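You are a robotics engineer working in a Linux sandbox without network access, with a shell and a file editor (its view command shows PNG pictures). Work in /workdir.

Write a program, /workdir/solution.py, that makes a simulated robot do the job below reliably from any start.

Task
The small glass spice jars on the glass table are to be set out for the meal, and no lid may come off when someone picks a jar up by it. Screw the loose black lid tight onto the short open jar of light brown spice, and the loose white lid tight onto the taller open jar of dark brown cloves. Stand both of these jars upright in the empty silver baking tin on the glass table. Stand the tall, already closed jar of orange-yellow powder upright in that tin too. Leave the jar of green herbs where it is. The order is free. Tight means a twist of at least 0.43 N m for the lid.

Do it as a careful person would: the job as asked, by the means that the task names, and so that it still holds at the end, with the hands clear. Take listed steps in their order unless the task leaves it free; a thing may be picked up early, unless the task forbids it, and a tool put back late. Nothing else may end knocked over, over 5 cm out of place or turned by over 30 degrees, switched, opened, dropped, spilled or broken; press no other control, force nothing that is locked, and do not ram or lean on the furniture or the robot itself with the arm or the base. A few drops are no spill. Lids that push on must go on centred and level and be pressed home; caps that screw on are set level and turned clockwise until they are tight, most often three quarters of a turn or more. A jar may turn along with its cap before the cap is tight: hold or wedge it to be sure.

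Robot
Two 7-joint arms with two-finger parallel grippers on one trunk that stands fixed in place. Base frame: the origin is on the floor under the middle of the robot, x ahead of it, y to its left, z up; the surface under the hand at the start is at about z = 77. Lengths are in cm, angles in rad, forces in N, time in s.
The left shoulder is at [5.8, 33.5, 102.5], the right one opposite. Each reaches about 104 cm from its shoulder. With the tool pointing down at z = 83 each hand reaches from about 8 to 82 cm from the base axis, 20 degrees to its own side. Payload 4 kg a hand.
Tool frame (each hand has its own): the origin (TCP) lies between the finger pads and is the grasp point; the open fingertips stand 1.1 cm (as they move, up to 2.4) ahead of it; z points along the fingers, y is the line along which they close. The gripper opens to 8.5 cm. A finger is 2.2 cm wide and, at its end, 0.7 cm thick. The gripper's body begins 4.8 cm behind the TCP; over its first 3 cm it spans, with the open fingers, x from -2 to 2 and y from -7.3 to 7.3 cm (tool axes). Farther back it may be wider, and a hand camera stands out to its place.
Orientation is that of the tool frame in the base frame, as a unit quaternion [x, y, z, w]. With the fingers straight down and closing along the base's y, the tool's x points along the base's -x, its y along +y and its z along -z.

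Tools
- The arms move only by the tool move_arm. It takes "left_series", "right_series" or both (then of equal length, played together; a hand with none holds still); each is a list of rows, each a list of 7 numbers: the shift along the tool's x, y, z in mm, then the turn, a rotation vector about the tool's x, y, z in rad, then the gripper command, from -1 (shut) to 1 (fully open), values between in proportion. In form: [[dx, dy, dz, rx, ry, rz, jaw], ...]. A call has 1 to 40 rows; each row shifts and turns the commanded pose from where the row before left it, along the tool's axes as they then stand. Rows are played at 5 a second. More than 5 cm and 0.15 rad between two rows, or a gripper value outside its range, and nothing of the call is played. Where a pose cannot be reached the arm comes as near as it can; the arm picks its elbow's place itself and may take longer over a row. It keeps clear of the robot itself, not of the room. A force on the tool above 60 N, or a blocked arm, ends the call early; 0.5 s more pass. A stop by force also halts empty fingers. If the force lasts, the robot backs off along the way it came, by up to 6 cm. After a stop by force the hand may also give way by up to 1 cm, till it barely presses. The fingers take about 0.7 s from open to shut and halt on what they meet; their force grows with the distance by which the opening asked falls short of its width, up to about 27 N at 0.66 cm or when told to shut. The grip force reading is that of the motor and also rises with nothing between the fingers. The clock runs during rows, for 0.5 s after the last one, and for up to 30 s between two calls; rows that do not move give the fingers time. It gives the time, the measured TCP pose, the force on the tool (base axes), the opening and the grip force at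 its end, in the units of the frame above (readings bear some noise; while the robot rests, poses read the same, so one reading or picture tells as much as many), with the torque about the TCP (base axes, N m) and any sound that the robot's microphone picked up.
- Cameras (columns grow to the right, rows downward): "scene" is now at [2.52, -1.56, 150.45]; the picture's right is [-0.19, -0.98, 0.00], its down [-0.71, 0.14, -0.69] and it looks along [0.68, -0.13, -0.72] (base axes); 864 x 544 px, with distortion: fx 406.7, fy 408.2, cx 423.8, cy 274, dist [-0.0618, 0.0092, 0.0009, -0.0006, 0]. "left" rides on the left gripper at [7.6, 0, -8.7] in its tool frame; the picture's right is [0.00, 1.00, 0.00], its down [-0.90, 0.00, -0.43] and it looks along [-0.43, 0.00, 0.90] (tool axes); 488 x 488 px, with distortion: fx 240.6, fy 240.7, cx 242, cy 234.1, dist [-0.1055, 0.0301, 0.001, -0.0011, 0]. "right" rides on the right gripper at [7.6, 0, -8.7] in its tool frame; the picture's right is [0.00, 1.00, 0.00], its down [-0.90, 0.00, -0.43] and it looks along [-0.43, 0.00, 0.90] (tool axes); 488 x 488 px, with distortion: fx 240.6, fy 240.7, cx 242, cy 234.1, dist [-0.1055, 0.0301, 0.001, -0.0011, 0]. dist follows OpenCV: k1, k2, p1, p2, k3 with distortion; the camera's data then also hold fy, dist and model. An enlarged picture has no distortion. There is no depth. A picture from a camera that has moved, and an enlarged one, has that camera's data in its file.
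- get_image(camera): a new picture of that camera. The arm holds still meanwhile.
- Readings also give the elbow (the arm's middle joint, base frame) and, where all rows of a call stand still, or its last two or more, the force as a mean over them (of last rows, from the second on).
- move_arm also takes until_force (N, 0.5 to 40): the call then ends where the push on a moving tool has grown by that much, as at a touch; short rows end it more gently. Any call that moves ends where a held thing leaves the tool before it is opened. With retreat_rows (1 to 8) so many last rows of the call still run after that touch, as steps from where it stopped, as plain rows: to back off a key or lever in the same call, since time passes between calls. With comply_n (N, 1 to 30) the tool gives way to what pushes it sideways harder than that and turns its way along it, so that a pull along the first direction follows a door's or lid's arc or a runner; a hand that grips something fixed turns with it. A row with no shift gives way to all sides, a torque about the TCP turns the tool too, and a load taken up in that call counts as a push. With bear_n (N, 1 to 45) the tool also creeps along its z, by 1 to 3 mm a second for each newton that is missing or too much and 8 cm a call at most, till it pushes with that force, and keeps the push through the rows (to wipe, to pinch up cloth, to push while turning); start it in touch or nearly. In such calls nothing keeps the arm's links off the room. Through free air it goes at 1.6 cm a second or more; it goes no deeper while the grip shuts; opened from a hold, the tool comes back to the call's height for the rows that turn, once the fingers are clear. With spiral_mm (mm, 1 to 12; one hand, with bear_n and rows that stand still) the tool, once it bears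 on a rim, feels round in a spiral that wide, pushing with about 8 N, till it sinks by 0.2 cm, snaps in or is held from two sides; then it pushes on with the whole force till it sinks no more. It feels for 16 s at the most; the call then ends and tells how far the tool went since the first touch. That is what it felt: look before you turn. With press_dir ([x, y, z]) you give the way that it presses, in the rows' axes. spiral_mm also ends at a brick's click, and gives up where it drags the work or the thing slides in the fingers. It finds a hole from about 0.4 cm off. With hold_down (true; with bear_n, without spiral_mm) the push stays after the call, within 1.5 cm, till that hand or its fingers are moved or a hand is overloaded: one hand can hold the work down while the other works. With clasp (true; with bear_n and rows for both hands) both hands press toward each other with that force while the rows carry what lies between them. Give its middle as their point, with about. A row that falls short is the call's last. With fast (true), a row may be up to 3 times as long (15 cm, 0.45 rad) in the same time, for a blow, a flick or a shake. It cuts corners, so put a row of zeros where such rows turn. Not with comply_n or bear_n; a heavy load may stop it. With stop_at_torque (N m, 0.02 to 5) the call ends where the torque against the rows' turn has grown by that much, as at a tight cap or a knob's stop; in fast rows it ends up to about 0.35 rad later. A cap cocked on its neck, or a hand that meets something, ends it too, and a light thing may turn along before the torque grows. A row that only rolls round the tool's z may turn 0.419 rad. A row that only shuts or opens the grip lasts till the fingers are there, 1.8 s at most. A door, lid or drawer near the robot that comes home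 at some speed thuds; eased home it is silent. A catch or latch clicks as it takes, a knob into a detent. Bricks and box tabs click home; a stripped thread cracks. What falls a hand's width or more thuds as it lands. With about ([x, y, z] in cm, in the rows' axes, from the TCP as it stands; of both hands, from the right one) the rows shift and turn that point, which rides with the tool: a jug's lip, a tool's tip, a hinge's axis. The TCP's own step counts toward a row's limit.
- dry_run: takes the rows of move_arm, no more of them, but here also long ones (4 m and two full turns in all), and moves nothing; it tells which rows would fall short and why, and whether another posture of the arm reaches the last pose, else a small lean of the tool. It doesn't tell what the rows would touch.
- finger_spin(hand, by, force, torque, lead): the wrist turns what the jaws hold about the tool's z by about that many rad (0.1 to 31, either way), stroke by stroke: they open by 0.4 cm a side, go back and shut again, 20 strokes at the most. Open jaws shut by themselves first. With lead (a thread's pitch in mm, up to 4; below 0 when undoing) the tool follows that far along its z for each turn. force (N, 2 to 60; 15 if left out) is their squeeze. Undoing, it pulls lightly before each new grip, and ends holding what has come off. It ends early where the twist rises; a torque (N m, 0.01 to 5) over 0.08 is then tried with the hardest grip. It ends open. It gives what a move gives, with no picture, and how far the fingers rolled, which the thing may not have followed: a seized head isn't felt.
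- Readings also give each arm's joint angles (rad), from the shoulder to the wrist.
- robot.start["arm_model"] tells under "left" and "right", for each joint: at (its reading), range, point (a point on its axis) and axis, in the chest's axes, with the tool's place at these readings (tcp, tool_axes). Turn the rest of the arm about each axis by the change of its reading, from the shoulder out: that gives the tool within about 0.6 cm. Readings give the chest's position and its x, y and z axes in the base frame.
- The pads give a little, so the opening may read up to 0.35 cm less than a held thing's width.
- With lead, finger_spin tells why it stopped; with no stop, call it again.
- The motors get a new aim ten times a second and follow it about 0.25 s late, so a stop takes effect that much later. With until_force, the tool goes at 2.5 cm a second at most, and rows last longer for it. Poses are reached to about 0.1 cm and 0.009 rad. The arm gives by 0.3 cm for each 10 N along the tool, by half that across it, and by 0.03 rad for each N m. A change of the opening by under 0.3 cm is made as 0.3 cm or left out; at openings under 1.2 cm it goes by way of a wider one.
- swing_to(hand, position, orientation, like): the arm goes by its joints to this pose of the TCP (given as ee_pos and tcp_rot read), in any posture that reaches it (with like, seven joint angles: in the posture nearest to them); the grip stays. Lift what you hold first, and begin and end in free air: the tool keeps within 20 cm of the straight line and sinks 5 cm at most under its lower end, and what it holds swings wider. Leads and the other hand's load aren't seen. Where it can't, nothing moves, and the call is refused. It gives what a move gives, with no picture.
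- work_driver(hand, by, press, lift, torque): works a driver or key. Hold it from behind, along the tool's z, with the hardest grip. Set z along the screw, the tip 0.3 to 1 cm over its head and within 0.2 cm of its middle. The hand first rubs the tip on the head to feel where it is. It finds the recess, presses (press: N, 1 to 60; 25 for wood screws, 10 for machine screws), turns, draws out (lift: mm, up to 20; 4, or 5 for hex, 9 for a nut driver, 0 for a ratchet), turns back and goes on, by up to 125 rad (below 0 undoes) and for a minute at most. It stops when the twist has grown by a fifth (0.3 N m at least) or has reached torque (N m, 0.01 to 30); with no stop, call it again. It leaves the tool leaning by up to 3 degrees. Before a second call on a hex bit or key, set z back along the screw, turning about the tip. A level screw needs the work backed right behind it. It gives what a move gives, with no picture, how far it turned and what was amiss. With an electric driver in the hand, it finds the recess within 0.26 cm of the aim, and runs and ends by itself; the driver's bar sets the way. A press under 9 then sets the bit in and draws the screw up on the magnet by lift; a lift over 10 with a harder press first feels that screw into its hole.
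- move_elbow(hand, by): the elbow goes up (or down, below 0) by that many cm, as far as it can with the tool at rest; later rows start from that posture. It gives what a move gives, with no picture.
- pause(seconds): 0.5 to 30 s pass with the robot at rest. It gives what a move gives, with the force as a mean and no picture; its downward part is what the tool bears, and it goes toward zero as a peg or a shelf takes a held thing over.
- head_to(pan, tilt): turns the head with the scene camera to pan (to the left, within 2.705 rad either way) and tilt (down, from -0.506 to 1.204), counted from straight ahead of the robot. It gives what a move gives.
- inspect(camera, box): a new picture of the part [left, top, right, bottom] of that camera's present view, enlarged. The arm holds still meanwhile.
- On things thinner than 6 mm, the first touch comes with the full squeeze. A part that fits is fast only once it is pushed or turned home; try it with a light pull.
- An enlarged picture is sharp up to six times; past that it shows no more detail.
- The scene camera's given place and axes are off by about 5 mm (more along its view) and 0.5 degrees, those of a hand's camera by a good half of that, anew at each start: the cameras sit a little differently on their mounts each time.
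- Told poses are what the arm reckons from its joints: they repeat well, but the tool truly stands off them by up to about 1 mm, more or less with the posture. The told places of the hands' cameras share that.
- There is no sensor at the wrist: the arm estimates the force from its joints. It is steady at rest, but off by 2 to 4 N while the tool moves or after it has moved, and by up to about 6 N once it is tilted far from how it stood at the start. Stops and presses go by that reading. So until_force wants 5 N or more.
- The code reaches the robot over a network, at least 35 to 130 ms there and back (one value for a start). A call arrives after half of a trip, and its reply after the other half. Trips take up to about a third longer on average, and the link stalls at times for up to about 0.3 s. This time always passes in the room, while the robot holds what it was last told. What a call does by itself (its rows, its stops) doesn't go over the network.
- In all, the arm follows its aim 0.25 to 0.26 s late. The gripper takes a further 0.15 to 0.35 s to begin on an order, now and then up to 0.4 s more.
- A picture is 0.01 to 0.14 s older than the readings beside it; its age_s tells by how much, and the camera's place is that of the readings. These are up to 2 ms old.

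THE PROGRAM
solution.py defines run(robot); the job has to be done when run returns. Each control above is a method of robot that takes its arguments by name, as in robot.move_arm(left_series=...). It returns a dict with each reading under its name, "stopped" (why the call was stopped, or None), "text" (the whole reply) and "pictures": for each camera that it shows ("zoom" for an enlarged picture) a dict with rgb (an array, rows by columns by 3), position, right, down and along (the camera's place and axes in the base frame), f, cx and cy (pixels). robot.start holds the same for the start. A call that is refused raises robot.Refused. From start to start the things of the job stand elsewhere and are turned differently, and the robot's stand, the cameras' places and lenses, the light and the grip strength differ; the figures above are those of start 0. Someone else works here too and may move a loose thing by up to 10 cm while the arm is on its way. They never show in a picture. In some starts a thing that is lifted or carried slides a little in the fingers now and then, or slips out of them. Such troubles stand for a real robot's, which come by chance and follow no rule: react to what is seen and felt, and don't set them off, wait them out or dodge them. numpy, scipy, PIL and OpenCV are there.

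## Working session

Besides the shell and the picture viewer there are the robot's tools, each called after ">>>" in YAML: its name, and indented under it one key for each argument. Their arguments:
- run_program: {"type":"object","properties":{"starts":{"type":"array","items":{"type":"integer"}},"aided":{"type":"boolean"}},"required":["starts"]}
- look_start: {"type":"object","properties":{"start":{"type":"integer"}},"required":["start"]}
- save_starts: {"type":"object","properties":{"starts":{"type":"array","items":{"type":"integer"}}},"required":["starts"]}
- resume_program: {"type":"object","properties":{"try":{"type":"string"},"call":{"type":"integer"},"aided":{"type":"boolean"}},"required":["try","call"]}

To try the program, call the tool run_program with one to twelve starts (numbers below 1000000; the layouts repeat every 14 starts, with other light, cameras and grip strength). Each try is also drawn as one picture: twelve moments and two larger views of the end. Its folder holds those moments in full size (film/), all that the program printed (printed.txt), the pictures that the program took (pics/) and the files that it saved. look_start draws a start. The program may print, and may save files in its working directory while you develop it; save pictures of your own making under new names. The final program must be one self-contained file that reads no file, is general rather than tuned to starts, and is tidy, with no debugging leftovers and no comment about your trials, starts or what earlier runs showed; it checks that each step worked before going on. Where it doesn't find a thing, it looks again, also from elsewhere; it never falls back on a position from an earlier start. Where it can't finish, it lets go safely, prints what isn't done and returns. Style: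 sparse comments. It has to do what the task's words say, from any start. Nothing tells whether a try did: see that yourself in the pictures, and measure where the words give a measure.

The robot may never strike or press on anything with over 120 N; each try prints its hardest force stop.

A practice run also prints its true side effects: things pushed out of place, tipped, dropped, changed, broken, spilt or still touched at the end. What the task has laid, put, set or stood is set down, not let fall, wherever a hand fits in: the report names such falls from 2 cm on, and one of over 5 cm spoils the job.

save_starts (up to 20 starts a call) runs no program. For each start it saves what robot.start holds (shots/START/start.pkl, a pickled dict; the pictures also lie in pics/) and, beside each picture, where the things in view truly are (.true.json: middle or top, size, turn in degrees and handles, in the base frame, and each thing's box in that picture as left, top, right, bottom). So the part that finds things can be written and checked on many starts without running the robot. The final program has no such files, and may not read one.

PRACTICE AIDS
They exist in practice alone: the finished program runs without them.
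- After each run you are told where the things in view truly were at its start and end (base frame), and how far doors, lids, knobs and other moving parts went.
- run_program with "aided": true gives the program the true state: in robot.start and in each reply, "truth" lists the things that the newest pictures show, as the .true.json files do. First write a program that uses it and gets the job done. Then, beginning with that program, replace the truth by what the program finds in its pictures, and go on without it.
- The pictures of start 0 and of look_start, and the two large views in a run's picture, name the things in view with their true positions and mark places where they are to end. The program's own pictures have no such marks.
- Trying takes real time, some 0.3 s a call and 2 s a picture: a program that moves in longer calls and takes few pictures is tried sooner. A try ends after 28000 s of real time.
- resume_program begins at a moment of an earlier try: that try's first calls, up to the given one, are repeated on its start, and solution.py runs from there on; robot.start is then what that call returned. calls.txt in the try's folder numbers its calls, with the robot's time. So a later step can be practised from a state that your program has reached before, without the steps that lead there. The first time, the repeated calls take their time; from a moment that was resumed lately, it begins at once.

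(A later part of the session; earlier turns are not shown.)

```bash
cd /workdir; ls; wc -l dev/*.py solution.py; cat dev/p5_job.py
```

```text
__pycache__
build.sh
camlib.py
crop.py
dev
dev_015
dev_017
evalp.py
gaps.py
inh.sh
ls.sh
mos.py
moved.py
patches
perview.py
pics
plansim.py
pr.sh
recheck_eval.py
ringeval.py
ringgeo.py
runs
shots
slack_eval.py
solution.py
start0
survey_dbg.py
survey_eval.py
tin_dbg.py
tin_eval.py
tin_slack.py
tq.py
tr.py
views.py
    52 dev/base.py
    65 dev/dbg.py
   125 dev/p0_head.py
   210 dev/p1_see.py
    88 dev/p2_shape.py
   187 dev/p3_hand.py
   163 dev/p4_plan.py
   440 dev/p5_job.py
  1213 solution.py
  2543 total
# ---------------------------------------------------------------- the job

class Job:
    def __init__(self, robot):
        self.link = Link(robot)
        self.turner, self.holder = self.hands = Hand(self.link, "left"), Hand(self.link, "right")
        white = Thing("white lid", LID_HEIGHT, 1, is_lid=True)
        black = Thing("black lid", LID_HEIGHT, -1, is_lid=True)
        self.jars = [Thing("jar of orange-yellow powder", 11.2, 0, "orange", tight=True),
                     Thing("jar of cloves", 9.2, 1, "brown", lid=white),
                     Thing("jar of light brown spice", 6.8, -1, lid=black)]
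        self.herbs = Thing("jar of herbs", 8.2, 0)
        self.layout = Layout(self.jars + [self.herbs])

    # ---- looking

    def overview(self):
        x0, x1, y0, y1 = AREA
        self.link.call("head_to", pan=0.0, tilt=0.87)
        whole = View(self.link.call("get_image", camera="scene")["pictures"]["scene"], 1.8)
        corners = whole.project(box((x0 + 4, x1 - 10), (y0 + 16, y1 - 16), (TABLE, TABLE + 6)))
        low = np.maximum(corners.min(0), 0)
        high = np.minimum(corners.max(0), whole.image.shape[1::-1])
        zoom = self.link.call("inspect", camera="scene", box=[int(v) for v in (*low, *high)])
        return View(zoom["pictures"]["zoom"], 1.8)

    def survey(self, setbacks):
        """Finds everything anew, from further lookouts as long as something is in doubt."""
        layout, views = self.layout, []
        shift = np.array([-1.5, 0, -1.0, 0, 0]) * (max(setbacks - 1, 0) % 4)
        for lookout in LOOKOUTS:
            move_together({hand: lookout[hand.side] + shift for hand in self.hands})
            views += [hand.look(slack=1.0) for hand in self.hands]
            if lookout is LOOKOUTS[0]:
                views.append(self.overview())
            if setbacks and lookout is not LOOKOUTS[-1]:
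                continue
            tin, tin_score = search_tin(views, AREA, layout.tin)
            results = search_all(views, layout.things)
            faintest = min(results[t][1] for t in results if t is not self.herbs)
            if tin_score > 0.36 and faintest > SURE:
                break
        if tin_score < 0.22:
            raise Setback("the baking tin was not found")
        layout.tin = tin
        for thing, (xy, score) in results.items():
            thing.found = score > SEEN
            if 0.35 < score <= SEEN and thing is not self.herbs:
                xy, thing.found = self.look_closer(thing, xy)
            if thing.found and (thing.xy is None or dist(xy, thing.xy) > 1.2):
                thing.xy = xy
            if thing.found:
                thing.base = tin.floor(xy)
        for jar in self.jars:
            if jar.is_open and jar.xy is not None and results[jar.lid][1] < SURE:
                self.look_on_top(views, jar)
        if layout.known_top is None:
            layout.mark_table([t for t in layout.others(self.herbs) if t.found])

    def look_closer(self, thing, xy):
        """Checks a faint find from above; gives its place and whether it is the thing."""
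        for hand in sorted(self.hands, key=lambda hand: dist(xy, hand.shoulder[:2])):
            heading = hand.outward(xy)
            pose = np.array([*xy - 4 * unit(heading), HOVER + 6, heading, rad(20)])
            if hand.reaches(pose) and dist(xy, self.layout.tin.xy) < 46:
                self.travel(hand, pose)
                xy, score = search([hand.look()], replace(thing, xy=None), around(xy, 2.5))
                return xy, score > SURE
        return xy, False

    def look_on_top(self, views, jar):
        """A lid that is not on the table may have slipped onto its jar."""
        on_top = replace(jar.lid, xy=None, base=jar.height - 0.2)
        xy, score = search(views, on_top, around(jar.xy, 2.0))
        if score > 0.7:
            jar.lid.xy, jar.lid.base, jar.lid.found, jar.found = xy, on_top.base, True, True

    def spot(self, hand, thing):
        """Where the hand's camera has the thing; it and the jars must still be where they were."""
        view, layout = hand.look(), self.layout
        for other in sorted(layout.others(hand.load, self.turner.load), key=lambda t: -t.height):
            if other is not thing and (other.is_lid or not other.found):
                continue
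            apart = [t for t in layout.others(other) if dist(t.xy, other.xy) > 4.0]
            view.hide_behind(apart, other.top)
            xy, score = search([view], other, around(other.xy, 11.0), apart)
            if other is thing:
                if score < SEEN or dist(xy, thing.xy) > 2.0:
                    raise Setback(f"the {thing.name} is not where it was")
                place = pinpoint(view, thing, xy)
            elif score > 0.8 and dist(xy, other.xy) > 2.5 and view.is_above(xy, other.top):
                raise Setback(f"the {other.name} has been moved")
        return place

    def centre_on(self, hand, thing, heading):
        """Looks from two opposite sides, which cancels the camera's error; ends at heading."""
        away = heading - np.pi * np.sign(heading - hand.outward(thing.xy) or 1)
        places = []
        for side in (away, heading):
            self.travel(hand, np.array([*thing.xy, HOVER, side, 0.0]))
            places.append(self.spot(hand, thing))
        thing.xy = np.mean(places, axis=0)

    # ---- taking and leaving

    def park(self, hand):
        if dist(hand.pose[:3], PARKED[hand.side][:3]) > 1.0:
            hand.move(hovering(hand.pose), PARKED[hand.side])

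    def make_way_for(self, hand):
        self.park(self.holder if hand is self.turner else self.turner)

    def travel(self, hand, pose):
        self.make_way_for(hand)
        hand.move(hovering(hand.pose), hovering(pose))

    def unwind(self):
        """The elbows wander from move to move; this keeps the joints off their ends."""
        for hand in self.hands:
            if hand.has_drifted():
                self.travel(hand, np.array(IN_THE_OPEN[hand.side]))
                hand.reset_posture()

    def take(self, hand, thing, pose):
        above = raised(pose, thing.top + 3.2 - pose[2])
        hand.set_gap(opening(thing))
        hand.move(above, step=0.5, until_force=9.0)
        self.spot(hand, thing)
        if thing.is_lid:
            hand.settle(above)
        hand.move(pose, step=0.5, until_force=9.0)
        hand.grip(thing, 2 * thing.radius)
        hand.load, hand.taken_at = thing, pose

    def carry(self, hand, way):
        """Goes in short legs, so that a slip is felt soon, but makes no halt over the rim."""
        poses, leg = [hand.pose], []
        for goal in way:
            count = max(int(np.ceil(dist(poses[-1][:3], goal[:3]) / 7)), 1)
            poses += list(np.linspace(poses[-1], goal, count + 1)[1:])
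        for pose in poses[1:]:
            leg.append(pose)
            if pose is poses[-1] or abs(self.layout.tin.inset(pose[:2])) > hand.load.radius + 0.2:
                hand.move(*leg, step=1.0, turn=0.1)
                leg = []

    def leave(self, hand, pose):
        thing = hand.load
        if not hand.touch(raised(pose, -1.5)) or hand.pose[2] > pose[2] + 1.6:
            raise Setback(f"the {thing.name} has no level place to stand")
        hand.load, thing.xy, thing.base = None, pose[:2], self.layout.tin.floor(pose[:2])
        hand.set_gap(opening(thing))
        hand.move(raised(hand.pose, 2.0))
        hand.rise()
        thing.xy = self.spot(hand, thing)

    def transfer(self, thing, goals):
        """Sets the thing down at one of the goals; tells whether a hand could reach both."""
        for hand, take, leave in self.layout.transfers(self.hands, thing, goals)[:8]:
            self.make_way_for(hand)
            if hand.can_follow([hovering(take), take, raised(leave, 4), leave, hovering(leave)]):
                self.travel(hand, take)
                take[:2] = thing.xy = self.spot(hand, thing)
                self.take(hand, thing, take)
                self.carry(hand, self.layout.route(hand, thing, take, leave))
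                self.leave(hand, leave)
                return True
        return False

    def relocate(self, thing, fit):
        """Moves the thing to a free place on the table; fit gives a place's extra cost."""
        goals = [(xy, cost + fit(xy)) for xy, cost in self.layout.free_places(thing)
                 if dist(xy, thing.xy) > 2.0]
        if not self.transfer(thing, [goal for goal in goals if np.isfinite(goal[1])]):
            raise Setback(f"neither hand can move the {thing.name}")

    def stow(self, jar):
        """One step toward a jar in the tin: stands it there, brings it nearer, or makes room."""
        layout = self.layout
        if self.transfer(jar, layout.slots(jar)):
            return
        if dist(jar.xy, EASY_REACH) > 10:
            return self.relocate(jar, lambda xy: 0.15 * dist(xy, EASY_REACH))
        inside = filter(layout.in_tin, self.jars)
        for other in sorted(inside, key=lambda other: dist(other.xy, layout.tin.xy)):
            elsewhere = [slot for slot in layout.slots(other) if dist(slot[0], other.xy) > 1.5]
            if self.transfer(other, elsewhere):
                break
        raise Setback(f"the {jar.name} could not be stood in the tin")

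    def let_go(self):
        """Opens both hands and lifts them clear; what they carry goes back where it stood."""
        for hand in self.hands:
            if hand.load:
                hand.follow([raised(hand.pose, 1.5)], step=1.0)
                continue
            if hand.jaw < 0:
                hand.set_gap(7.0 if hand is self.turner else 8.5)
            hand.sync()
            if hand.pose[4] > rad(68):
                hand.follow([hand.pose - [*STANDOFF * frame(hand.pose)[:, 2], 0, 0]], step=1.5)
                hand.rise()
                hand.follow([PARKED[hand.side]])
            hand.rise()
        for hand in self.hands:
            if hand.load:
                way = self.layout.route(hand, hand.load, hand.pose, hand.taken_at)
                with suppress(Setback):
                    self.carry(hand, [raised(p, max(hand.pose[2] - p[2], 0)) for p in way])
                if hand.load:
                    down = raised(hand.pose, hand.taken_at[2] - 1.5 - hand.pose[2])
                    hand.follow([down], step=0.3, until_force=6.0)
                    hand.set_gap(opening(hand.load))
                    hand.load = None
                hand.rise()

    # ---- lids

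    def lies_top_up(self, lid):
        """Feels for the lid's top with the shut fingers."""
        hand = self.turner
        on_top = np.array([*lid.xy, lid.top + tip_length(0), hand.pose[3], 0.0])
        hand.set_gap(0.0)
        hand.move(raised(on_top, 1.5), step=0.5, until_force=9.0)
        met = hand.touch(raised(on_top, -0.8)) and hand.pose[2] > on_top[2] - 0.55
        hand.move(raised(on_top, 2.5), step=1.0)
        return met

    def turn_over(self, hand, lid, heading):
        self.centre_on(hand, lid, heading)
        turns = quarter_turns(lid.xy, heading)
        above = raised(turns[0][0], 3.0)
        lid.top_up = None
        hand.set_gap(opening(lid))
        hand.move(hovering(above))
        hand.move(above, step=0.5, until_force=9.0)
        hand.settle(above)
        for take, up, over, down in turns:
            hand.move(take, step=0.5, turn=0.08)
            hand.grip(lid, 2 * LID_RADIUS)
            hand.move(up, over, step=0.5, turn=0.08)
            hand.touch(raised(down, -0.7))
            hand.set_gap(5.6)
        hand.move(raised(hand.pose, 3.0), hovering(np.r_[hand.pose[:4], 0.0]), step=2.0)

    def right_lid(self, lid):
        """Turns an upturned lid over, or first moves it to where there is room for that."""
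        _, hand, heading = self.layout.flip_cost(self.hands, lid, lid.xy)
        if hand and not lid.base:
            self.turn_over(hand, lid, heading)
        else:
            self.relocate(lid, lambda xy: self.layout.flip_cost(self.hands, lid, xy)[0])

    def fetch_lid(self, jar, heading):
        """Takes the lid by its middle and brings it to the far side of its jar."""
        hand, lid, layout = self.turner, jar.lid, self.layout
        grip = layout.grips(hand, lid, lid.xy, 0.0)[1]
        if grip is None and lid.base < 1:
            raise Setback(f"there is no room to take the {lid.name}")
        turn = heading if lid.base > 1 else grip[3]
        self.centre_on(hand, lid, turn)
        if not lid.top_up and lid.base < 1:
            lid.top_up = self.lies_top_up(lid)
            if not lid.top_up:
                raise Setback(f"the {lid.name} lies upside down")
        take = grasp_pose(lid, lid.xy, lid.base, turn, 0.0)
        self.take(hand, lid, take)
        beside = grasp_pose(lid, jar.xy + 6.5 * unit(heading), 0.0, heading, 0.0)
        self.carry(hand, layout.route(hand, lid, take, beside))

    # ---- screwing

    def hold(self, jar, heading):
        hand, ready = self.holder, holding_pose(jar.xy, heading, STANDOFF)
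        hand.set_gap(8.5)
        behind = raised(ready, 12.0) - [*6 * unit(heading), 0, 0, 0]
        hand.move(np.r_[hand.pose[:3], heading, 0.0], behind)
        hand.move(raised(ready, 8.0))
        self.spot(hand, jar)
        hand.move(ready, step=1.5)
        hand.move(holding_pose(jar.xy, heading, 1.0), step=0.5, until_force=9.0)
        hand.settle(holding_pose(jar.xy, heading, 1.0))
        hand.move(holding_pose(jar.xy, heading), step=0.5)
        hand.grip(jar, 2 * JAR_RADIUS)

    def seat(self, jar, heading):
        """Sets the lid level on the neck and lets it sink in."""
        hand, lid = self.turner, jar.lid
        above = grasp_pose(lid, jar.xy, jar.height + 1.0, heading + STROKE / 2, 0.0)
        aside = np.r_[unit(above[3]), 0, 0, 0]

        def land(pose):
            hand.move(pose, step=1.0)
            hand.settle(pose)
            if not hand.touch(raised(pose, -2.8)):
                raise Setback(f"the {lid.name} did not meet the jar")
            return hand.pose[2]

        # The lid may have slid in the fingers, so its depth counts from a touch on the rim.
        over_rim, height = above + 1.1 * aside, max(hand.pose[2], above[2] + 0.8)
        hand.move(*(raised(pose, height - pose[2]) for pose in (hand.pose, over_rim)), step=1.0)
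        rim = land(over_rim)
        for shift in (0.0, 0.6, -0.6):
            hand.move(raised(hand.pose, 1.0), step=0.5)
            if land(above + shift * aside) > rim - 0.35:
                hand.play(hand.still(10), bear_n=10.0, spiral_mm=6.0)
                hand.sync()
                hand.check_load()
            if hand.pose[2] < rim - 0.35:
                hand.load, jar.capped = None, True
                return
        lid.top_up = None
        raise Setback(f"the {lid.name} did not go onto the neck")

    def regrip(self, jar, heading):
        hand = self.turner
        goal = np.array([*jar.xy, jar.top + 1.25, heading, 0.0])
        hand.set_gap(5.8)
        hand.move(goal, step=1.0)
        hand.settle(goal)
        hand.grip(jar.lid, 2 * LID_RADIUS)

    def run_down(self, jar, heading):
        """Turns the lid clockwise, stroke by stroke, till it resists; gives the angle."""
        hand, turned = self.turner, 0.0
        for _ in range(9):
            self.regrip(jar, heading + STROKE / 2)
            start = hand.pose
            stopped = hand.follow([start - [0, 0, 0, STROKE, 0]], bear_n=7.0, stop_at_torque=0.45)
            turned += start[3] - hand.measured()[0][3]
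            if stopped:
                break
        return turned

    def back_off(self, jar, heading):
        """Undoes a lid that binds too early, as one does that sits cocked on the thread."""
        for _ in range(3):
            self.regrip(jar, heading - STROKE / 2)
            self.turner.follow([self.turner.pose + [0, 0, 0, STROKE, 0]])

    def twist(self):
        """The torque between the hands about the jar's axis, as each of them feels it."""
        return np.array([self.turner.read("torque")[2], -self.holder.read("torque")[2]])

    def tighten(self, jar, heading):
        """Turns on in small steps till the lid is firm or a grip gives; gives the peak twist."""
        hand = self.turner
        self.regrip(jar, heading + STROKE / 2)
        self.link.call("pause", seconds=0.5)
        rest, peak = self.twist(), np.zeros(2)
        for _ in range(22):
            hand.follow([hand.pose - [0, 0, 0, rad(1.5), 0]])
            felt = self.twist() - rest
            peak = max(peak, felt, key=np.mean)
            giving = (peak - felt).mean() > 0.2
            if peak.min() > TIGHT + 0.15 and (peak.mean() > TIGHTEN_TO or giving):
                break
        return peak

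    def try_pull(self, jar):
        hand, lid = self.turner, jar.lid
        start = hand.pose
        if not hand.touch(raised(start, 1.5), force=7.0):
            hand.load, jar.capped = lid, False
            raise Setback(f"the {lid.name} came off again")
        hand.follow([start], step=0.3)

    def close(self, jar):
        """One step toward a tight lid: makes room to work, or screws the lid on."""
        layout, lid, turner = self.layout, jar.lid, self.turner

        def hold_cost(xy):
            return layout.hold_cost(self.holder, turner, jar, xy)

        heading = hold_cost(jar.xy)[1]
        if heading is None or layout.in_tin(jar):
            return self.relocate(jar, lambda xy: hold_cost(xy + 0.8 * unit(turner.outward(xy)))[0])
        if jar.is_open and lid.top_up is False:
            return self.right_lid(lid)
        if jar.is_open and lid.base < 1 and layout.grips(turner, lid, lid.xy, 0.0)[1] is None:
            shoulder = turner.shoulder[:2]
            return self.relocate(lid, lambda xy: 0 if dist(xy, shoulder) < 63 else np.inf)
        if jar.capped or lid.base < 1:
            self.centre_on(turner, jar, heading)
        was_open = jar.is_open
        if was_open:
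            self.fetch_lid(jar, heading)
        self.hold(jar, heading)
        if was_open:
            self.seat(jar, heading)
        if self.run_down(jar, heading) < rad(120) and was_open:
            self.back_off(jar, heading)
            self.run_down(jar, heading)
        felt = self.tighten(jar, heading)
        self.try_pull(jar)
        if felt.min() < TIGHT + 0.1:
            raise Setback(f"the {lid.name} took only {felt.min():.2f} N m")
        jar.tight = True
        print(f"The {lid.name} is tightened to {felt.mean():.2f} N m.")

    # ---- the whole

    def unfinished(self):
        return [jar for jar in self.jars if not (jar.tight and self.layout.in_tin(jar))]

    def work(self):
        failures, setbacks = Counter(), 0
        for _ in range(MAX_STEPS):
            jar = None
            try:
                self.let_go()
                self.unwind()
                self.survey(setbacks)
                todo = [jar for jar in self.unfinished() if failures[jar] < MAX_FAILURES]
                if not todo:
                    break
                ready = [jar for jar in todo if jar.found and (not jar.is_open or jar.lid.found)]
                if not ready:
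                    raise Setback(f"the {todo[0].name} or its lid was not found")
                jar = min(ready, key=lambda jar: failures[jar] // 2)
                if jar.tight:
                    self.stow(jar)
                else:
                    self.close(jar)
                setbacks = 0
            except Setback as setback:
                print(f"Looking again: {setback}.")
                failures[jar] += 1
                setbacks += 1
                if failures[None] >= MAX_FAILURES:
                    break
        with suppress(Setback):
            self.let_go()
        for jar in self.unfinished():
            missing = "in the tin" if jar.tight else "closed tight and in the tin"
            print(f"Not done: the {jar.name} is not {missing}.")


def run(robot):
    Job(robot).work()
```

```bash
cd /workdir; cat dev/p0_head.py dev/p3_hand.py
```

```text
"""Screw the loose lids onto the two open spice jars and stand three jars in the baking tin.

The right hand holds a jar from the side while the left hand seats and turns its lid.
Lengths are in cm and angles in rad. A hand's pose is (x, y, z, heading, lean): the heading
points to the camera's side of the hand, and the fingers lean that way from straight down.
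"""
from collections import Counter
from contextlib import suppress
from copy import deepcopy
from dataclasses import dataclass, replace
from functools import lru_cache
from itertools import product

import cv2
import numpy as np
from scipy.ndimage import maximum_filter
from scipy.spatial import Delaunay
from scipy.spatial.transform import Rotation

rad = np.radians

TABLE = 77.0
AREA = (28.0, 108.0, -48.0, 48.0)
JAR_RADIUS, LID_RADIUS, LID_HEIGHT = 2.6, 2.2, 1.3
RING_RADIUS, RING_DEPTH = 1.98, 1.25
CAP_RISE = 0.35
TIN_HALF, TIN_HEIGHT, TIN_FLOOR = np.array([13.0, 9.0]), 3.0, 0.4

HOVER = TABLE + 19.5
LIFTS = (2.2, 4.2, 8.6, 11.0, 12.8)
EASY_REACH = (56.0, 0.0)
HOLD_LEAN, STANDOFF = rad(76), 7.0
STROKE = rad(80)
TIGHT, TIGHTEN_TO = 0.43, 0.8
SEEN, SURE = 0.6, 0.75
MAX_STEPS, MAX_FAILURES = 30, 6

ELBOW_UP = [0.0, 0.35, -0.6, 1.4, 0.2, 1.5, 0.0]
IN_THE_OPEN = {"left": (48, 20, 110, rad(-40), 0), "right": (48, -20, 110, rad(40), 0)}
PARKED = {"left": (42, 40, 108, rad(-60), 0), "right": (42, -42, 108, rad(60), 0)}
LOOKOUTS = [
    {"left": (57, 29, 110, rad(-90), rad(35)), "right": (58, -28, 110, rad(90), rad(32))},
    {"left": (66, 22, 106, rad(-55), rad(32)), "right": (66, -22, 106, rad(50), rad(32))},
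    {"left": (44, 20, 106, rad(-65), rad(25)), "right": (46, -24, 106, rad(60), rad(25))},
]


class Setback(Exception):
    """A step did not work; the job goes on after a fresh look."""


@dataclass(eq=False)
class Thing:
    name: str
    bare_height: float
    shade: int  # of its lid or neck ring: 1 white, 0 grey, -1 black
    filling: str = None
    lid: "Thing" = None  # the loose lid that belongs on it
    is_lid: bool = False
    capped: bool = False
    tight: bool = False
    top_up: bool = True  # None while it is in doubt
    found: bool = False
    xy: np.ndarray = None  # where it was last seen or left
    base: float = 0.0  # how high above the table it stands

    @property
    def is_open(self):
        return self.lid is not None and not self.capped

    @property
    def radius(self):
        return LID_RADIUS if self.is_lid else JAR_RADIUS

    @property
    def height(self):
        return self.bare_height + CAP_RISE * self.capped

    @property
    def top(self):
        return TABLE + self.base + self.height


@dataclass
class Tin:
    xy: np.ndarray
    yaw: float

    @property
    def axes(self):
        return np.array([unit(self.yaw), unit(self.yaw + np.pi / 2)])

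    def floor(self, xy):
        return TIN_FLOOR * (self.inset(xy) > 0)

    def inset(self, xy):
        """How far points lie inside the rim; below zero outside."""
        over = np.abs((xy - self.xy) @ self.axes.T) - TIN_HALF + 1.5
        return 1.5 - np.linalg.norm(np.maximum(over, 0), axis=-1) - np.minimum(over.max(-1), 0)


def unit(angle):
    return np.array([np.cos(angle), np.sin(angle)])


def wrap(angle):
    return (angle + np.pi) % (2 * np.pi) - np.pi


def dist(a, b):
    return float(np.linalg.norm(np.asarray(a) - b))


def ramp(value, low, high):
    return np.clip((value - low) / (high - low), 0, 1)


def circle(xy, radius, z):
    return np.array([[*(xy + radius * unit(a)), z] for a in np.arange(16) * np.pi / 8])


def tip_length(gap):
    return 2.4 - 1.3 * (gap / 8.5) ** 2.7


# ---------------------------------------------------------------- moving

class Link:
    """The robot with its newest readings."""

    def __init__(self, robot):
        self.robot = robot
        self.readings = dict(robot.start)

    def call(self, name, **arguments):
        try:
            reply = getattr(self.robot, name)(**arguments)
        except self.robot.Refused as refusal:
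            raise Setback(f"{name} was refused: {refusal}") from None
        self.readings.update(reply)
        return reply


class Hand:
    """One arm; pose and axes are the commanded ones, from which rows count."""

    def __init__(self, link, side):
        self.link, self.side = link, side
        model = link.readings["arm_model"][side]
        self.shoulder = np.add(link.readings["chest position"], model["point"][1])
        self.roll_sign = -np.sign(np.dot(model["axis"][6], model["tool_axes"][2]))
        self.jaw = 2 * min(self.gap, 8.5) / 8.5 - 1
        self.load = self.taken_at = self.held_gap = None
        self.sync()

    def read(self, name):
        return np.array(self.link.readings[f"{self.side}_{name}"], float)

    @property
    def gap(self):
        return float(self.read("finger_gap"))

    def outward(self, xy):
        return np.arctan2(xy[1] - self.shoulder[1], xy[0] - self.shoulder[0])

    def measured(self):
        place, axes = self.read("ee_pos"), Rotation.from_quat(self.read("tcp_rot")).as_matrix()
        rough = self.outward(place) + self.roll_sign * self.read("joint angles")[6]
        heading = rough + wrap(np.arctan2(axes[0, 1], -axes[1, 1]) - rough)
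        lean = np.arctan2(axes[:2, 2] @ unit(heading), -axes[2, 2])
        return np.array([*place, heading, lean]), axes

    def sync(self):
        self.pose, self.axes = self.measured()

    def reaches(self, pose):
        wrist = pose[:3] - 31.0 * frame(pose)[:, 2]
        swing = abs(pose[3] - self.outward(pose))
        return 30 < dist(wrist, self.shoulder) < 70.5 and swing < rad(100 if pose[4] else 155)

    def rows(self, goals, step=4.0, turn=0.13):
        """Eased rows through the goals, and the pose after each."""
        pose, axes, rows, poses = self.pose, self.axes, [], []
        for goal in goals:
            way = np.asarray(goal, float) - pose
            if np.abs(way).max() < 1e-3:
                continue
            need = max(np.linalg.norm(way[:3]) / step, np.linalg.norm(way[3:]) / turn)
            shares = np.ones(1) if need < 0.5 else np.r_[0.4, np.ones(int(need + 0.2)), 0.4]
            for share in shares / shares.sum():
                after = frame(pose + share * way)
                rows.append([*(10 * share * way[:3] @ axes),
                             *Rotation.from_matrix(axes.T @ after).as_rotvec(), self.jaw])
                pose, axes = pose + share * way, after
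                poses.append(pose)
        return np.array(rows).tolist(), poses

    def still(self, count):
        return [[0.0] * 6 + [self.jaw]] * count

    def play(self, rows, **options):
        stopped = self.link.call("move_arm", **{f"{self.side}_series": rows}, **options)["stopped"]
        if stopped:
            self.sync()
        return stopped or ""

    def follow(self, goals, step=4.0, turn=0.13, **options):
        """Goes through the goals; gives the reason if the arm stopped on the way."""
        rows, poses = self.rows(goals, step, turn)
        for i in range(0, len(rows), 40):
            stopped = self.play(rows[i:i + 40], **options)
            if stopped:
                return stopped
            self.pose = poses[i:i + 40][-1]
            self.axes = frame(self.pose)
        return ""

    def move(self, *goals, **options):
        stopped = self.follow(goals, **options)
        self.check_load()
        if stopped or dist(self.read("ee_pos"), self.pose[:3]) > 1.2:
            self.sync()
            raise Setback(f"the {self.side} hand did not get there ({stopped or 'fell short'})")

    def rise(self):
        """Goes straight up to hover, in several goes if the arm falls short."""
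        for _ in range(6):
            self.follow([hovering(self.pose)], step=3.0)
            if self.read("ee_pos")[2] > HOVER - 1.5:
                break
            self.sync()

    def has_drifted(self):
        shoulder_turn, _, arm_roll = np.abs(self.read("joint angles") - ELBOW_UP)[:3]
        return shoulder_turn > 1.6 or arm_roll > 1.0

    def reset_posture(self):
        turn = Rotation.from_matrix(frame(self.pose)).as_quat()
        with suppress(Setback):
            self.link.call("swing_to", hand=self.side, position=self.pose[:3].tolist(),
                           orientation=turn.tolist(), like=ELBOW_UP)
        self.sync()

    def settle(self, goal):
        """In free air: trims the command until the measured place is the goal's."""
        for _ in range(3):
            miss = goal[:3] - self.read("ee_pos")
            if np.linalg.norm(miss) < 0.1:
                break
            self.follow([np.r_[self.pose[:3] + 0.8 * miss, goal[3:]]])
        self.pose = np.r_[goal[:3], self.pose[3:]]

    def touch(self, goal, force=6.0):
        """Goes slowly toward the goal; tells whether it met something."""
        stopped = self.follow([goal], step=0.3, until_force=force)
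        self.check_load()
        return bool(stopped)

    def set_gap(self, gap):
        self.jaw = 2 * gap / 8.5 - 1
        self.play(self.still(1))

    def grip(self, thing, width):
        self.set_gap(0.0)
        if abs(self.gap - width + 0.05) > 0.3:
            raise Setback(f"the {self.side} hand has no proper grip on the {thing.name}")
        self.held_gap = self.gap

    def check_load(self):
        """Lets go of a thing that has slipped; if the fingers caught its top, lowers it first."""
        if not self.load or self.gap > self.held_gap - 0.1:
            return
        lost, self.load = self.load, None
        lost.xy, lost.top_up = self.pose[:2], None
        self.link.call("pause", seconds=0.5)
        if self.gap > 1.0:
            drop = max(self.pose[2] - self.taken_at[2] + lost.base, 0)
            self.follow([raised(self.pose, -drop)], step=0.2, until_force=5.0)
        self.set_gap(8.5)
        self.link.call("pause", seconds=1.0)
        raise Setback(f"the {lost.name} slipped from the {self.side} hand")

    def can_follow(self, goals):
        rows, _ = self.rows(goals, step=25.0, turn=0.8)
        reply = self.link.call("dry_run", **{f"{self.side}_series": rows[:40]})
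        return "fall short" not in reply["text"]

    def look(self, slack=0.5):
        view = View(self.link.call("get_image", camera=self.side)["pictures"][self.side], slack)
        pose, axes = self.measured()
        for part in gripper_parts(self.gap):
            view.hide(part @ axes.T + pose[:3])
        return view


def move_together(goals):
    """Moves several hands at once, each to its goal."""
    plans = {hand: hand.rows([goal])[0] for hand, goal in goals.items()}
    count = max(map(len, plans.values()))
    link, stopped = next(iter(goals)).link, None
    padded = {hand: rows + hand.still(count - len(rows)) for hand, rows in plans.items()}
    for i in range(0, count, 40):
        series = {f"{hand.side}_series": rows[i:i + 40] for hand, rows in padded.items()}
        stopped = link.call("move_arm", **series)["stopped"]
        if stopped:
            break
    for hand in goals:
        hand.sync()
    if stopped:
        raise Setback(f"the arms were stopped ({stopped})")
```

```bash
cd /workdir; cat dev/p1_see.py dev/p2_shape.py
```

```text
# ---------------------------------------------------------------- seeing

class View:
    """A picture as log brightness, redness and yellowness, sampled at places in the room."""

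    def __init__(self, picture, slack):
        self.slack = slack
        self.origin = np.array(picture["position"], float)
        self.axes = np.array([picture[k] for k in ("right", "down", "along")], float)
        self.lens = (picture["f"], picture.get("fy", picture["f"]), picture["cx"], picture["cy"])
        self.distortion = picture.get("dist", np.zeros(5))
        smooth = cv2.GaussianBlur(np.asarray(picture["rgb"], np.float32), (0, 0), 0.6)
        r, g, b = np.moveaxis(np.log(smooth + 12), 2, 0)
        light = np.log(smooth @ np.float32([0.4, 0.45, 0.15]) + 12)
        self.image = np.dstack([light, r - g, (r + g) / 2 - b, np.ones_like(r)])

    def project(self, points):
        x, y, z = np.moveaxis((points - self.origin) @ self.axes.T, -1, 0)
        x, y = (np.clip(a / np.maximum(z, 0.5), -1.6, 1.6) for a in (x, y))
        k1, k2, p1, p2, _ = self.distortion
        r2 = x * x + y * y
        gain = 1 + k1 * r2 + k2 * r2 * r2
        fx, fy, cx, cy = self.lens
        u = fx * (x * gain + 2 * p1 * x * y + p2 * (r2 + 2 * x * x)) + cx
        v = fy * (y * gain + 2 * p2 * x * y + p1 * (r2 + 2 * y * y)) + cy
        return np.stack([u, v], -1).astype(np.float32)

    def hide(self, corners):
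        hull = cv2.convexHull(self.project(corners).round().astype(np.int32))
        cv2.fillConvexPoly(self.image, hull, (0, 0, 0, 0))

    def is_above(self, xy, z):
        return dist(self.origin[:2], xy) < 1.2 * (self.origin[2] - z)

    def hide_behind(self, things, z):
        """Leaves out what these things cover of the level z."""
        for thing in things:
            if thing.top > z + 1.5:
                self.hide(np.vstack([circle(thing.xy, LID_RADIUS, h) for h in (z, thing.top)]))

    def plane(self, xs, ys, z):
        """Colours on a level grid, and which of them are in sight."""
        grid = np.stack(np.meshgrid(xs, ys, [z], indexing="ij"), -1)[:, :, 0]
        seen = cv2.remap(self.image, self.project(grid), None, cv2.INTER_LINEAR)
        return np.moveaxis(seen[..., :3], 2, 0).copy(), seen[..., 3] > 0.99


def grid_over(area, cell, border=0):
    x0, x1, y0, y1 = area
    return [low + cell * np.arange(-border, int((high - low) / cell) + 1 + border)
            for low, high in ((x0, x1), (y0, y1))]


def around(xy, reach):
    return xy[0] - reach, xy[0] + reach, xy[1] - reach, xy[1] + reach


def filling_match(view, thing, xs, ys):
    """How well the colour under a lid fits the jar's spice; 1 where the view can't tell."""
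    best, known = 0.0, False
    for height in (1.0, 2.2, 0.55 * thing.height):
        (light, red, yellow), seen = view.plane(xs, ys, TABLE + height)
        match = {"orange": ramp(yellow, 0.4, 0.7) * ramp(red, 0.1, 0.2) * ramp(light, 3.6, 4.0),
                 "brown": ramp(light, 4.5, 4.1) * ramp(red, 0.0, 0.1)}[thing.filling]
        best, known = np.maximum(best, match * seen), known | seen
    sideways = np.hypot(xs[:, None] - view.origin[0], ys[None] - view.origin[1])
    known = known & (sideways * (thing.height - 2.2) / (view.origin[2] - TABLE) > 3.0)
    return np.where(known, best, 1.0)


def outline_score(view, thing, area, cell, spokes=24, edge=0.22):
    """For each place in the area: how well the thing's lid or neck ring fits, and if it shows."""
    pad = int(2.8 / cell)
    xs, ys = grid_over(area, cell)
    wide = grid_over(area, cell, pad)
    ways = [unit(a) for a in np.arange(spokes) * 2 * np.pi / spokes]
    top, seen = view.plane(*wide, thing.top - RING_DEPTH * thing.is_open)

    def at(image, offset):
        i, j = np.rint(offset / cell).astype(int) + pad
        return image[..., i:i + len(xs), j:j + len(ys)]

    def ring_fit(way):
        ring, outer, inner = (at(top, (RING_RADIUS + side * (edge + 0.25)) * way)
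                              for side in (0, 1, -1))
        ridge = np.minimum(thing.shade * (ring[0] - outer[0]), thing.shade * (ring[0] - inner[0]))
        greyer = np.minimum(outer[2], inner[2]) - ring[2]
        return np.clip(np.maximum(ridge / 0.2, np.minimum(greyer / 0.12, 0.7)), -0.5, 1)

    def lid_fit(way):
        inside, out = at(top, (LID_RADIUS - edge - 0.05) * way), (LID_RADIUS + edge) * way
        if thing.shade:
            facing = ((view.origin[0] - xs[:, None]) * way[0]
                      + (view.origin[1] - ys[None]) * way[1]) > LID_RADIUS
            step = inside - np.where(facing, at(foot, out), at(top, out))
            contrast = np.maximum(thing.shade * step[0] / 0.25, np.minimum(-step[2] / 0.15, 0.8))
        else:
            contrast = np.abs(inside - at(top, out)).sum(0) / 0.375
        return np.clip(contrast, -1, 1) - ramp(np.abs(inside - own).sum(0), 0.25, 0.9)

    prior = 1.0
    if not thing.is_open:
        foot = view.plane(*wide, thing.top - LID_HEIGHT)[0]
        own = sum(at(top, way) for way in ways[::2]) / len(ways[::2])
        tone = {1: (4.5, 4.9), 0: (4.1, 4.5), -1: (5.3, 4.8)}[thing.shade]
        prior = ramp(own[0], *tone) * ramp(np.abs(own[1:]).sum(0), 0.7, 0.35)
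        if thing.filling:
            prior = prior * (0.4 + 0.6 * filling_match(view, thing, xs, ys))
    total = shown = 0.0
    for way in ways:
        visible = at(seen, (LID_RADIUS + edge) * way)
        total = total + (ring_fit if thing.is_open else lid_fit)(way) * visible
        shown = shown + visible
    return np.maximum(total / np.maximum(shown, 0.8 * spokes), 0) * prior, shown >= 0.7 * spokes


def staying_put(xs, ys, last):
    """A bonus for the place where a thing was, and a penalty for places far from it."""
    if last is None:
        return 0.0
    away = np.hypot(xs[:, None] - last[0], ys[None] - last[1])
    return 0.2 * (ramp(away, 2.0, 1.5) - ramp(away, 12.0, 14.0))


def search(views, thing, area, others=(), cell=0.14):
    """The best place for a thing by all views together, and its score."""
    total = weight = 0.0
    for view in views:
        score, shown = outline_score(view, thing, area, cell)
        spread = maximum_filter(score, 2 * int(view.slack / cell) + 1)
        total = total + cv2.GaussianBlur(spread.astype(np.float32), (0, 0), 0.3 / cell) * shown
        weight = weight + shown
    xs, ys = grid_over(area, cell)
    fused = total / np.maximum(weight, min(2, len(views))) + staying_put(xs, ys, thing.xy)
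    for other in others:
        fused[np.hypot(xs[:, None] - other.xy[0], ys[None] - other.xy[1]) < 3.5] = 0
    i, j = np.unravel_index(fused.argmax(), fused.shape)
    return np.array([xs[i], ys[j]]), float(fused[i, j])


def search_all(views, things):
    """Each thing's best place and its score; tall things first, since they hide lower ones."""
    views, placed, results = deepcopy(views), [], {}
    for thing in sorted(things, key=lambda thing: -thing.height):
        for view in views:
            view.hide_behind(placed, thing.top)
        xy, score = results[thing] = search(views, thing, AREA, placed)
        if score > SEEN:
            placed.append(replace(thing, xy=xy))
    return results


def pinpoint(view, thing, xy, reach=1.2, cell=0.03):
    """The thing's exact place near xy as one view has it."""
    area = around(xy, reach)
    score = np.mean([outline_score(view, thing, area, cell, 40, edge)[0]
                     for edge in (0.08, 0.22)], axis=0)
    xs, ys = grid_over(area, cell)
    peak = np.maximum(score - 0.9 * score.max(), 0) + 1e-12
    return np.array([peak.sum(1) @ xs, peak.sum(0) @ ys]) / peak.sum()


def search_tin(views, area, last, cell=0.4):
    """The tin by the edges of its rim and its grey floor, and its score."""
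    pad = int(16.4 / cell)
    xs, ys = grid_over(area, cell)
    fine = grid_over(area, cell / 2, 2 * pad)
    size = (len(ys) + 2 * pad, len(xs) + 2 * pad)
    angles = rad(np.arange(0, 180, 2.5))
    edges, grey, sight = np.zeros((len(angles), size[1], size[0]), np.float32), 0.0, 0.0

    def coarse(image):
        image = cv2.GaussianBlur(image.astype(np.float32), (0, 0), 1.0)
        return np.pad(image, (0, 1))[::2, ::2][:size[1], :size[0]]

    for view in views:
        colour, seen = view.plane(*fine, TABLE + TIN_HEIGHT)
        seen = cv2.erode(seen.astype(np.uint8), np.ones((5, 5), np.uint8))
        gx, gy = np.gradient(colour, axis=(1, 2))
        xx, yy, xy = (coarse((a * b).sum(0) * seen) for a, b in ((gx, gx), (gy, gy), (gx, gy)))
        for k, angle in enumerate(angles):
            across = (xx - yy) * np.cos(2 * angle) + 2 * xy * np.sin(2 * angle)
            aligned = ramp(across / (xx + yy + 0.003), 0.3, 0.9).astype(np.float32)
            edges[k] += cv2.GaussianBlur(aligned, (0, 0), 0.38 * view.slack ** 2 / cell)
        grey = grey + coarse(ramp(np.abs(colour[1]) + np.abs(colour[2]), 0.45, 0.25) * seen)
        sight = sight + coarse(seen)

    def mean(image, kernel):
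        total, weight = (cv2.filter2D(a, -1, kernel / kernel.sum())[pad:-pad, pad:-pad]
                         for a in (image, sight))
        return np.maximum(total, 0) / np.maximum(weight, 1.8)

    offsets = cell * np.arange(-pad, pad + 1)
    offsets = np.stack(np.meshgrid(offsets, offsets, indexing="ij"), -1)
    best = (None, -1.0)
    for k, yaw in enumerate(angles):
        local = offsets @ Tin(0, yaw).axes.T
        inside = np.abs(local) < TIN_HALF - 1.5
        score = 0.3 + 0.7 * mean(grey, 1.0 * inside.all(-1))
        for axis, sign in product((0, 1), (1, -1)):
            side = ramp(np.abs(sign * local[..., axis] - TIN_HALF[axis] + 0.15), cell, 0)
            facing = edges[(k + axis * len(angles) // 2) % len(angles)]
            score = score * mean(facing, side * inside[..., 1 - axis]) ** 0.25
        score = score + 0.4 * staying_put(xs, ys, last and last.xy)
        i, j = np.unravel_index(score.argmax(), score.shape)
        if score[i, j] > best[1]:
            best = (Tin(np.array([xs[i], ys[j]]), yaw), float(score[i, j]))
    return best


# ---------------------------------------------------------------- the hands' shape

def frame(pose):
    (c, s), (level, lean) = unit(pose[3]), unit(pose[4])
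    return np.array([[level * c, s, lean * c], [level * s, -c, lean * s], [lean, 0, -level]])


def box(xs, ys, zs, step=None):
    """A box's corners, or with a step a lattice that fills it."""
    return np.array(list(product(*(
        np.linspace(a, b, int(abs(b - a) / step) + 2 if step else 2) for a, b in (xs, ys, zs)))))


def gripper_parts(gap):
    """Corners of the convex parts of the gripper that its own camera sees, in tool axes."""
    half, tip = gap / 2, tip_length(gap)
    parts = [box((-2, 3.6), (-4, 4), (-5.0, -7.5))]
    for side in (1, -1):
        end = box((-1.2, 1.2), (side * half, side * (half + 0.9)), (tip, tip))
        root = box((-1.4, 1.4), (side * half, side * (half + 2.2)), (tip - 4, tip - 4))
        knuckle = box((-2, 2), (side * (half - 0.3), side * (half + 3.4)), (tip - 4, tip - 5))
        hinge = box((-2, 2), (side * 0.5, side * 7.3), (-7.5, -7.5))
        parts += [np.vstack([end, root]), np.vstack([knuckle, hinge])]
    return parts


@lru_cache(None)
def hand_lattice(gap):
    """Points that fill the hand, its wrist and its camera's line of sight, in tool axes."""
    half, tip = gap / 2, tip_length(gap)
    parts = [box((-2, 2), (-4, 4), (-4.8, -8), 1.5),
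             box((6.3, 9.6), (-1.6, 1.6), (-7.8, -11.5), 1.5),
             box((4, 8.5), (-4.7, 4.7), (-15, -18.5), 2.0),
             np.linspace((4, 0, -3.5), (7, 0, -8), 4)]
    for side in (1, -1):
        for back in np.arange(0, 4.5, 1.0):
            parts.append(box((-1.1, 1.1), (side * half, side * (half + 0.7 + 0.55 * back)),
                             (tip - back, tip - back), 1.2))
        parts.append(box((-2, 2), (side * half, side * (5 + 0.27 * gap)), (tip - 5, -8), 1.5))
    parts.append([[*unit(a) * (4.0 if z > -14 else 5.2), z]
                  for a in np.arange(0, 6.2, 0.39) for z in np.arange(-8, -37, -2.0)])
    return np.vstack(parts)


def hand_points(pose, gap):
    return hand_lattice(gap) @ frame(pose).T + pose[:3]


def raised(pose, by):
    return pose + [0, 0, by, 0, 0]


def hovering(pose):
    return raised(pose, max(HOVER - pose[2], 0))


def grasp_pose(thing, xy, base, heading, lean):
    if thing.is_lid:
        z = 0.25 + tip_length(2 * LID_RADIUS) * np.cos(lean) + 1.1 * np.sin(lean)
    else:
        z = thing.height - 3.1
    return np.array([*xy, TABLE + base + z, heading, lean])


def holding_pose(xy, heading, back=0.0):
    """The side grip on a jar at xy, drawn back along the fingers by so much."""
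    pose = np.array([*xy, TABLE + 2.9, heading, HOLD_LEAN])
    pose[:3] -= (0.8 + back) * frame(pose)[:, 2]
    return pose


def quarter_turns(xy, heading):
    """Poses that tip a lid onto its edge and then on over, held by a corner of the fingertips."""
    def pinch(corner, height, lean):
        pose = np.array([*xy, TABLE + height, heading, rad(lean)])
        pose[:3] -= frame(pose) @ [corner, 0, 1.75]
        return pose

    flat, on_edge = LID_HEIGHT / 2, LID_RADIUS
    return [[pinch(corner, before, 60), pinch(corner, 3.8, 60),
             pinch(corner, 3.8, -30), pinch(corner, after, -30)]
            for corner, before, after in ((-0.85, flat, on_edge), (0.85, on_edge, flat))]


def opening(thing):
    return 7.0 if thing.is_lid else 8.0
```

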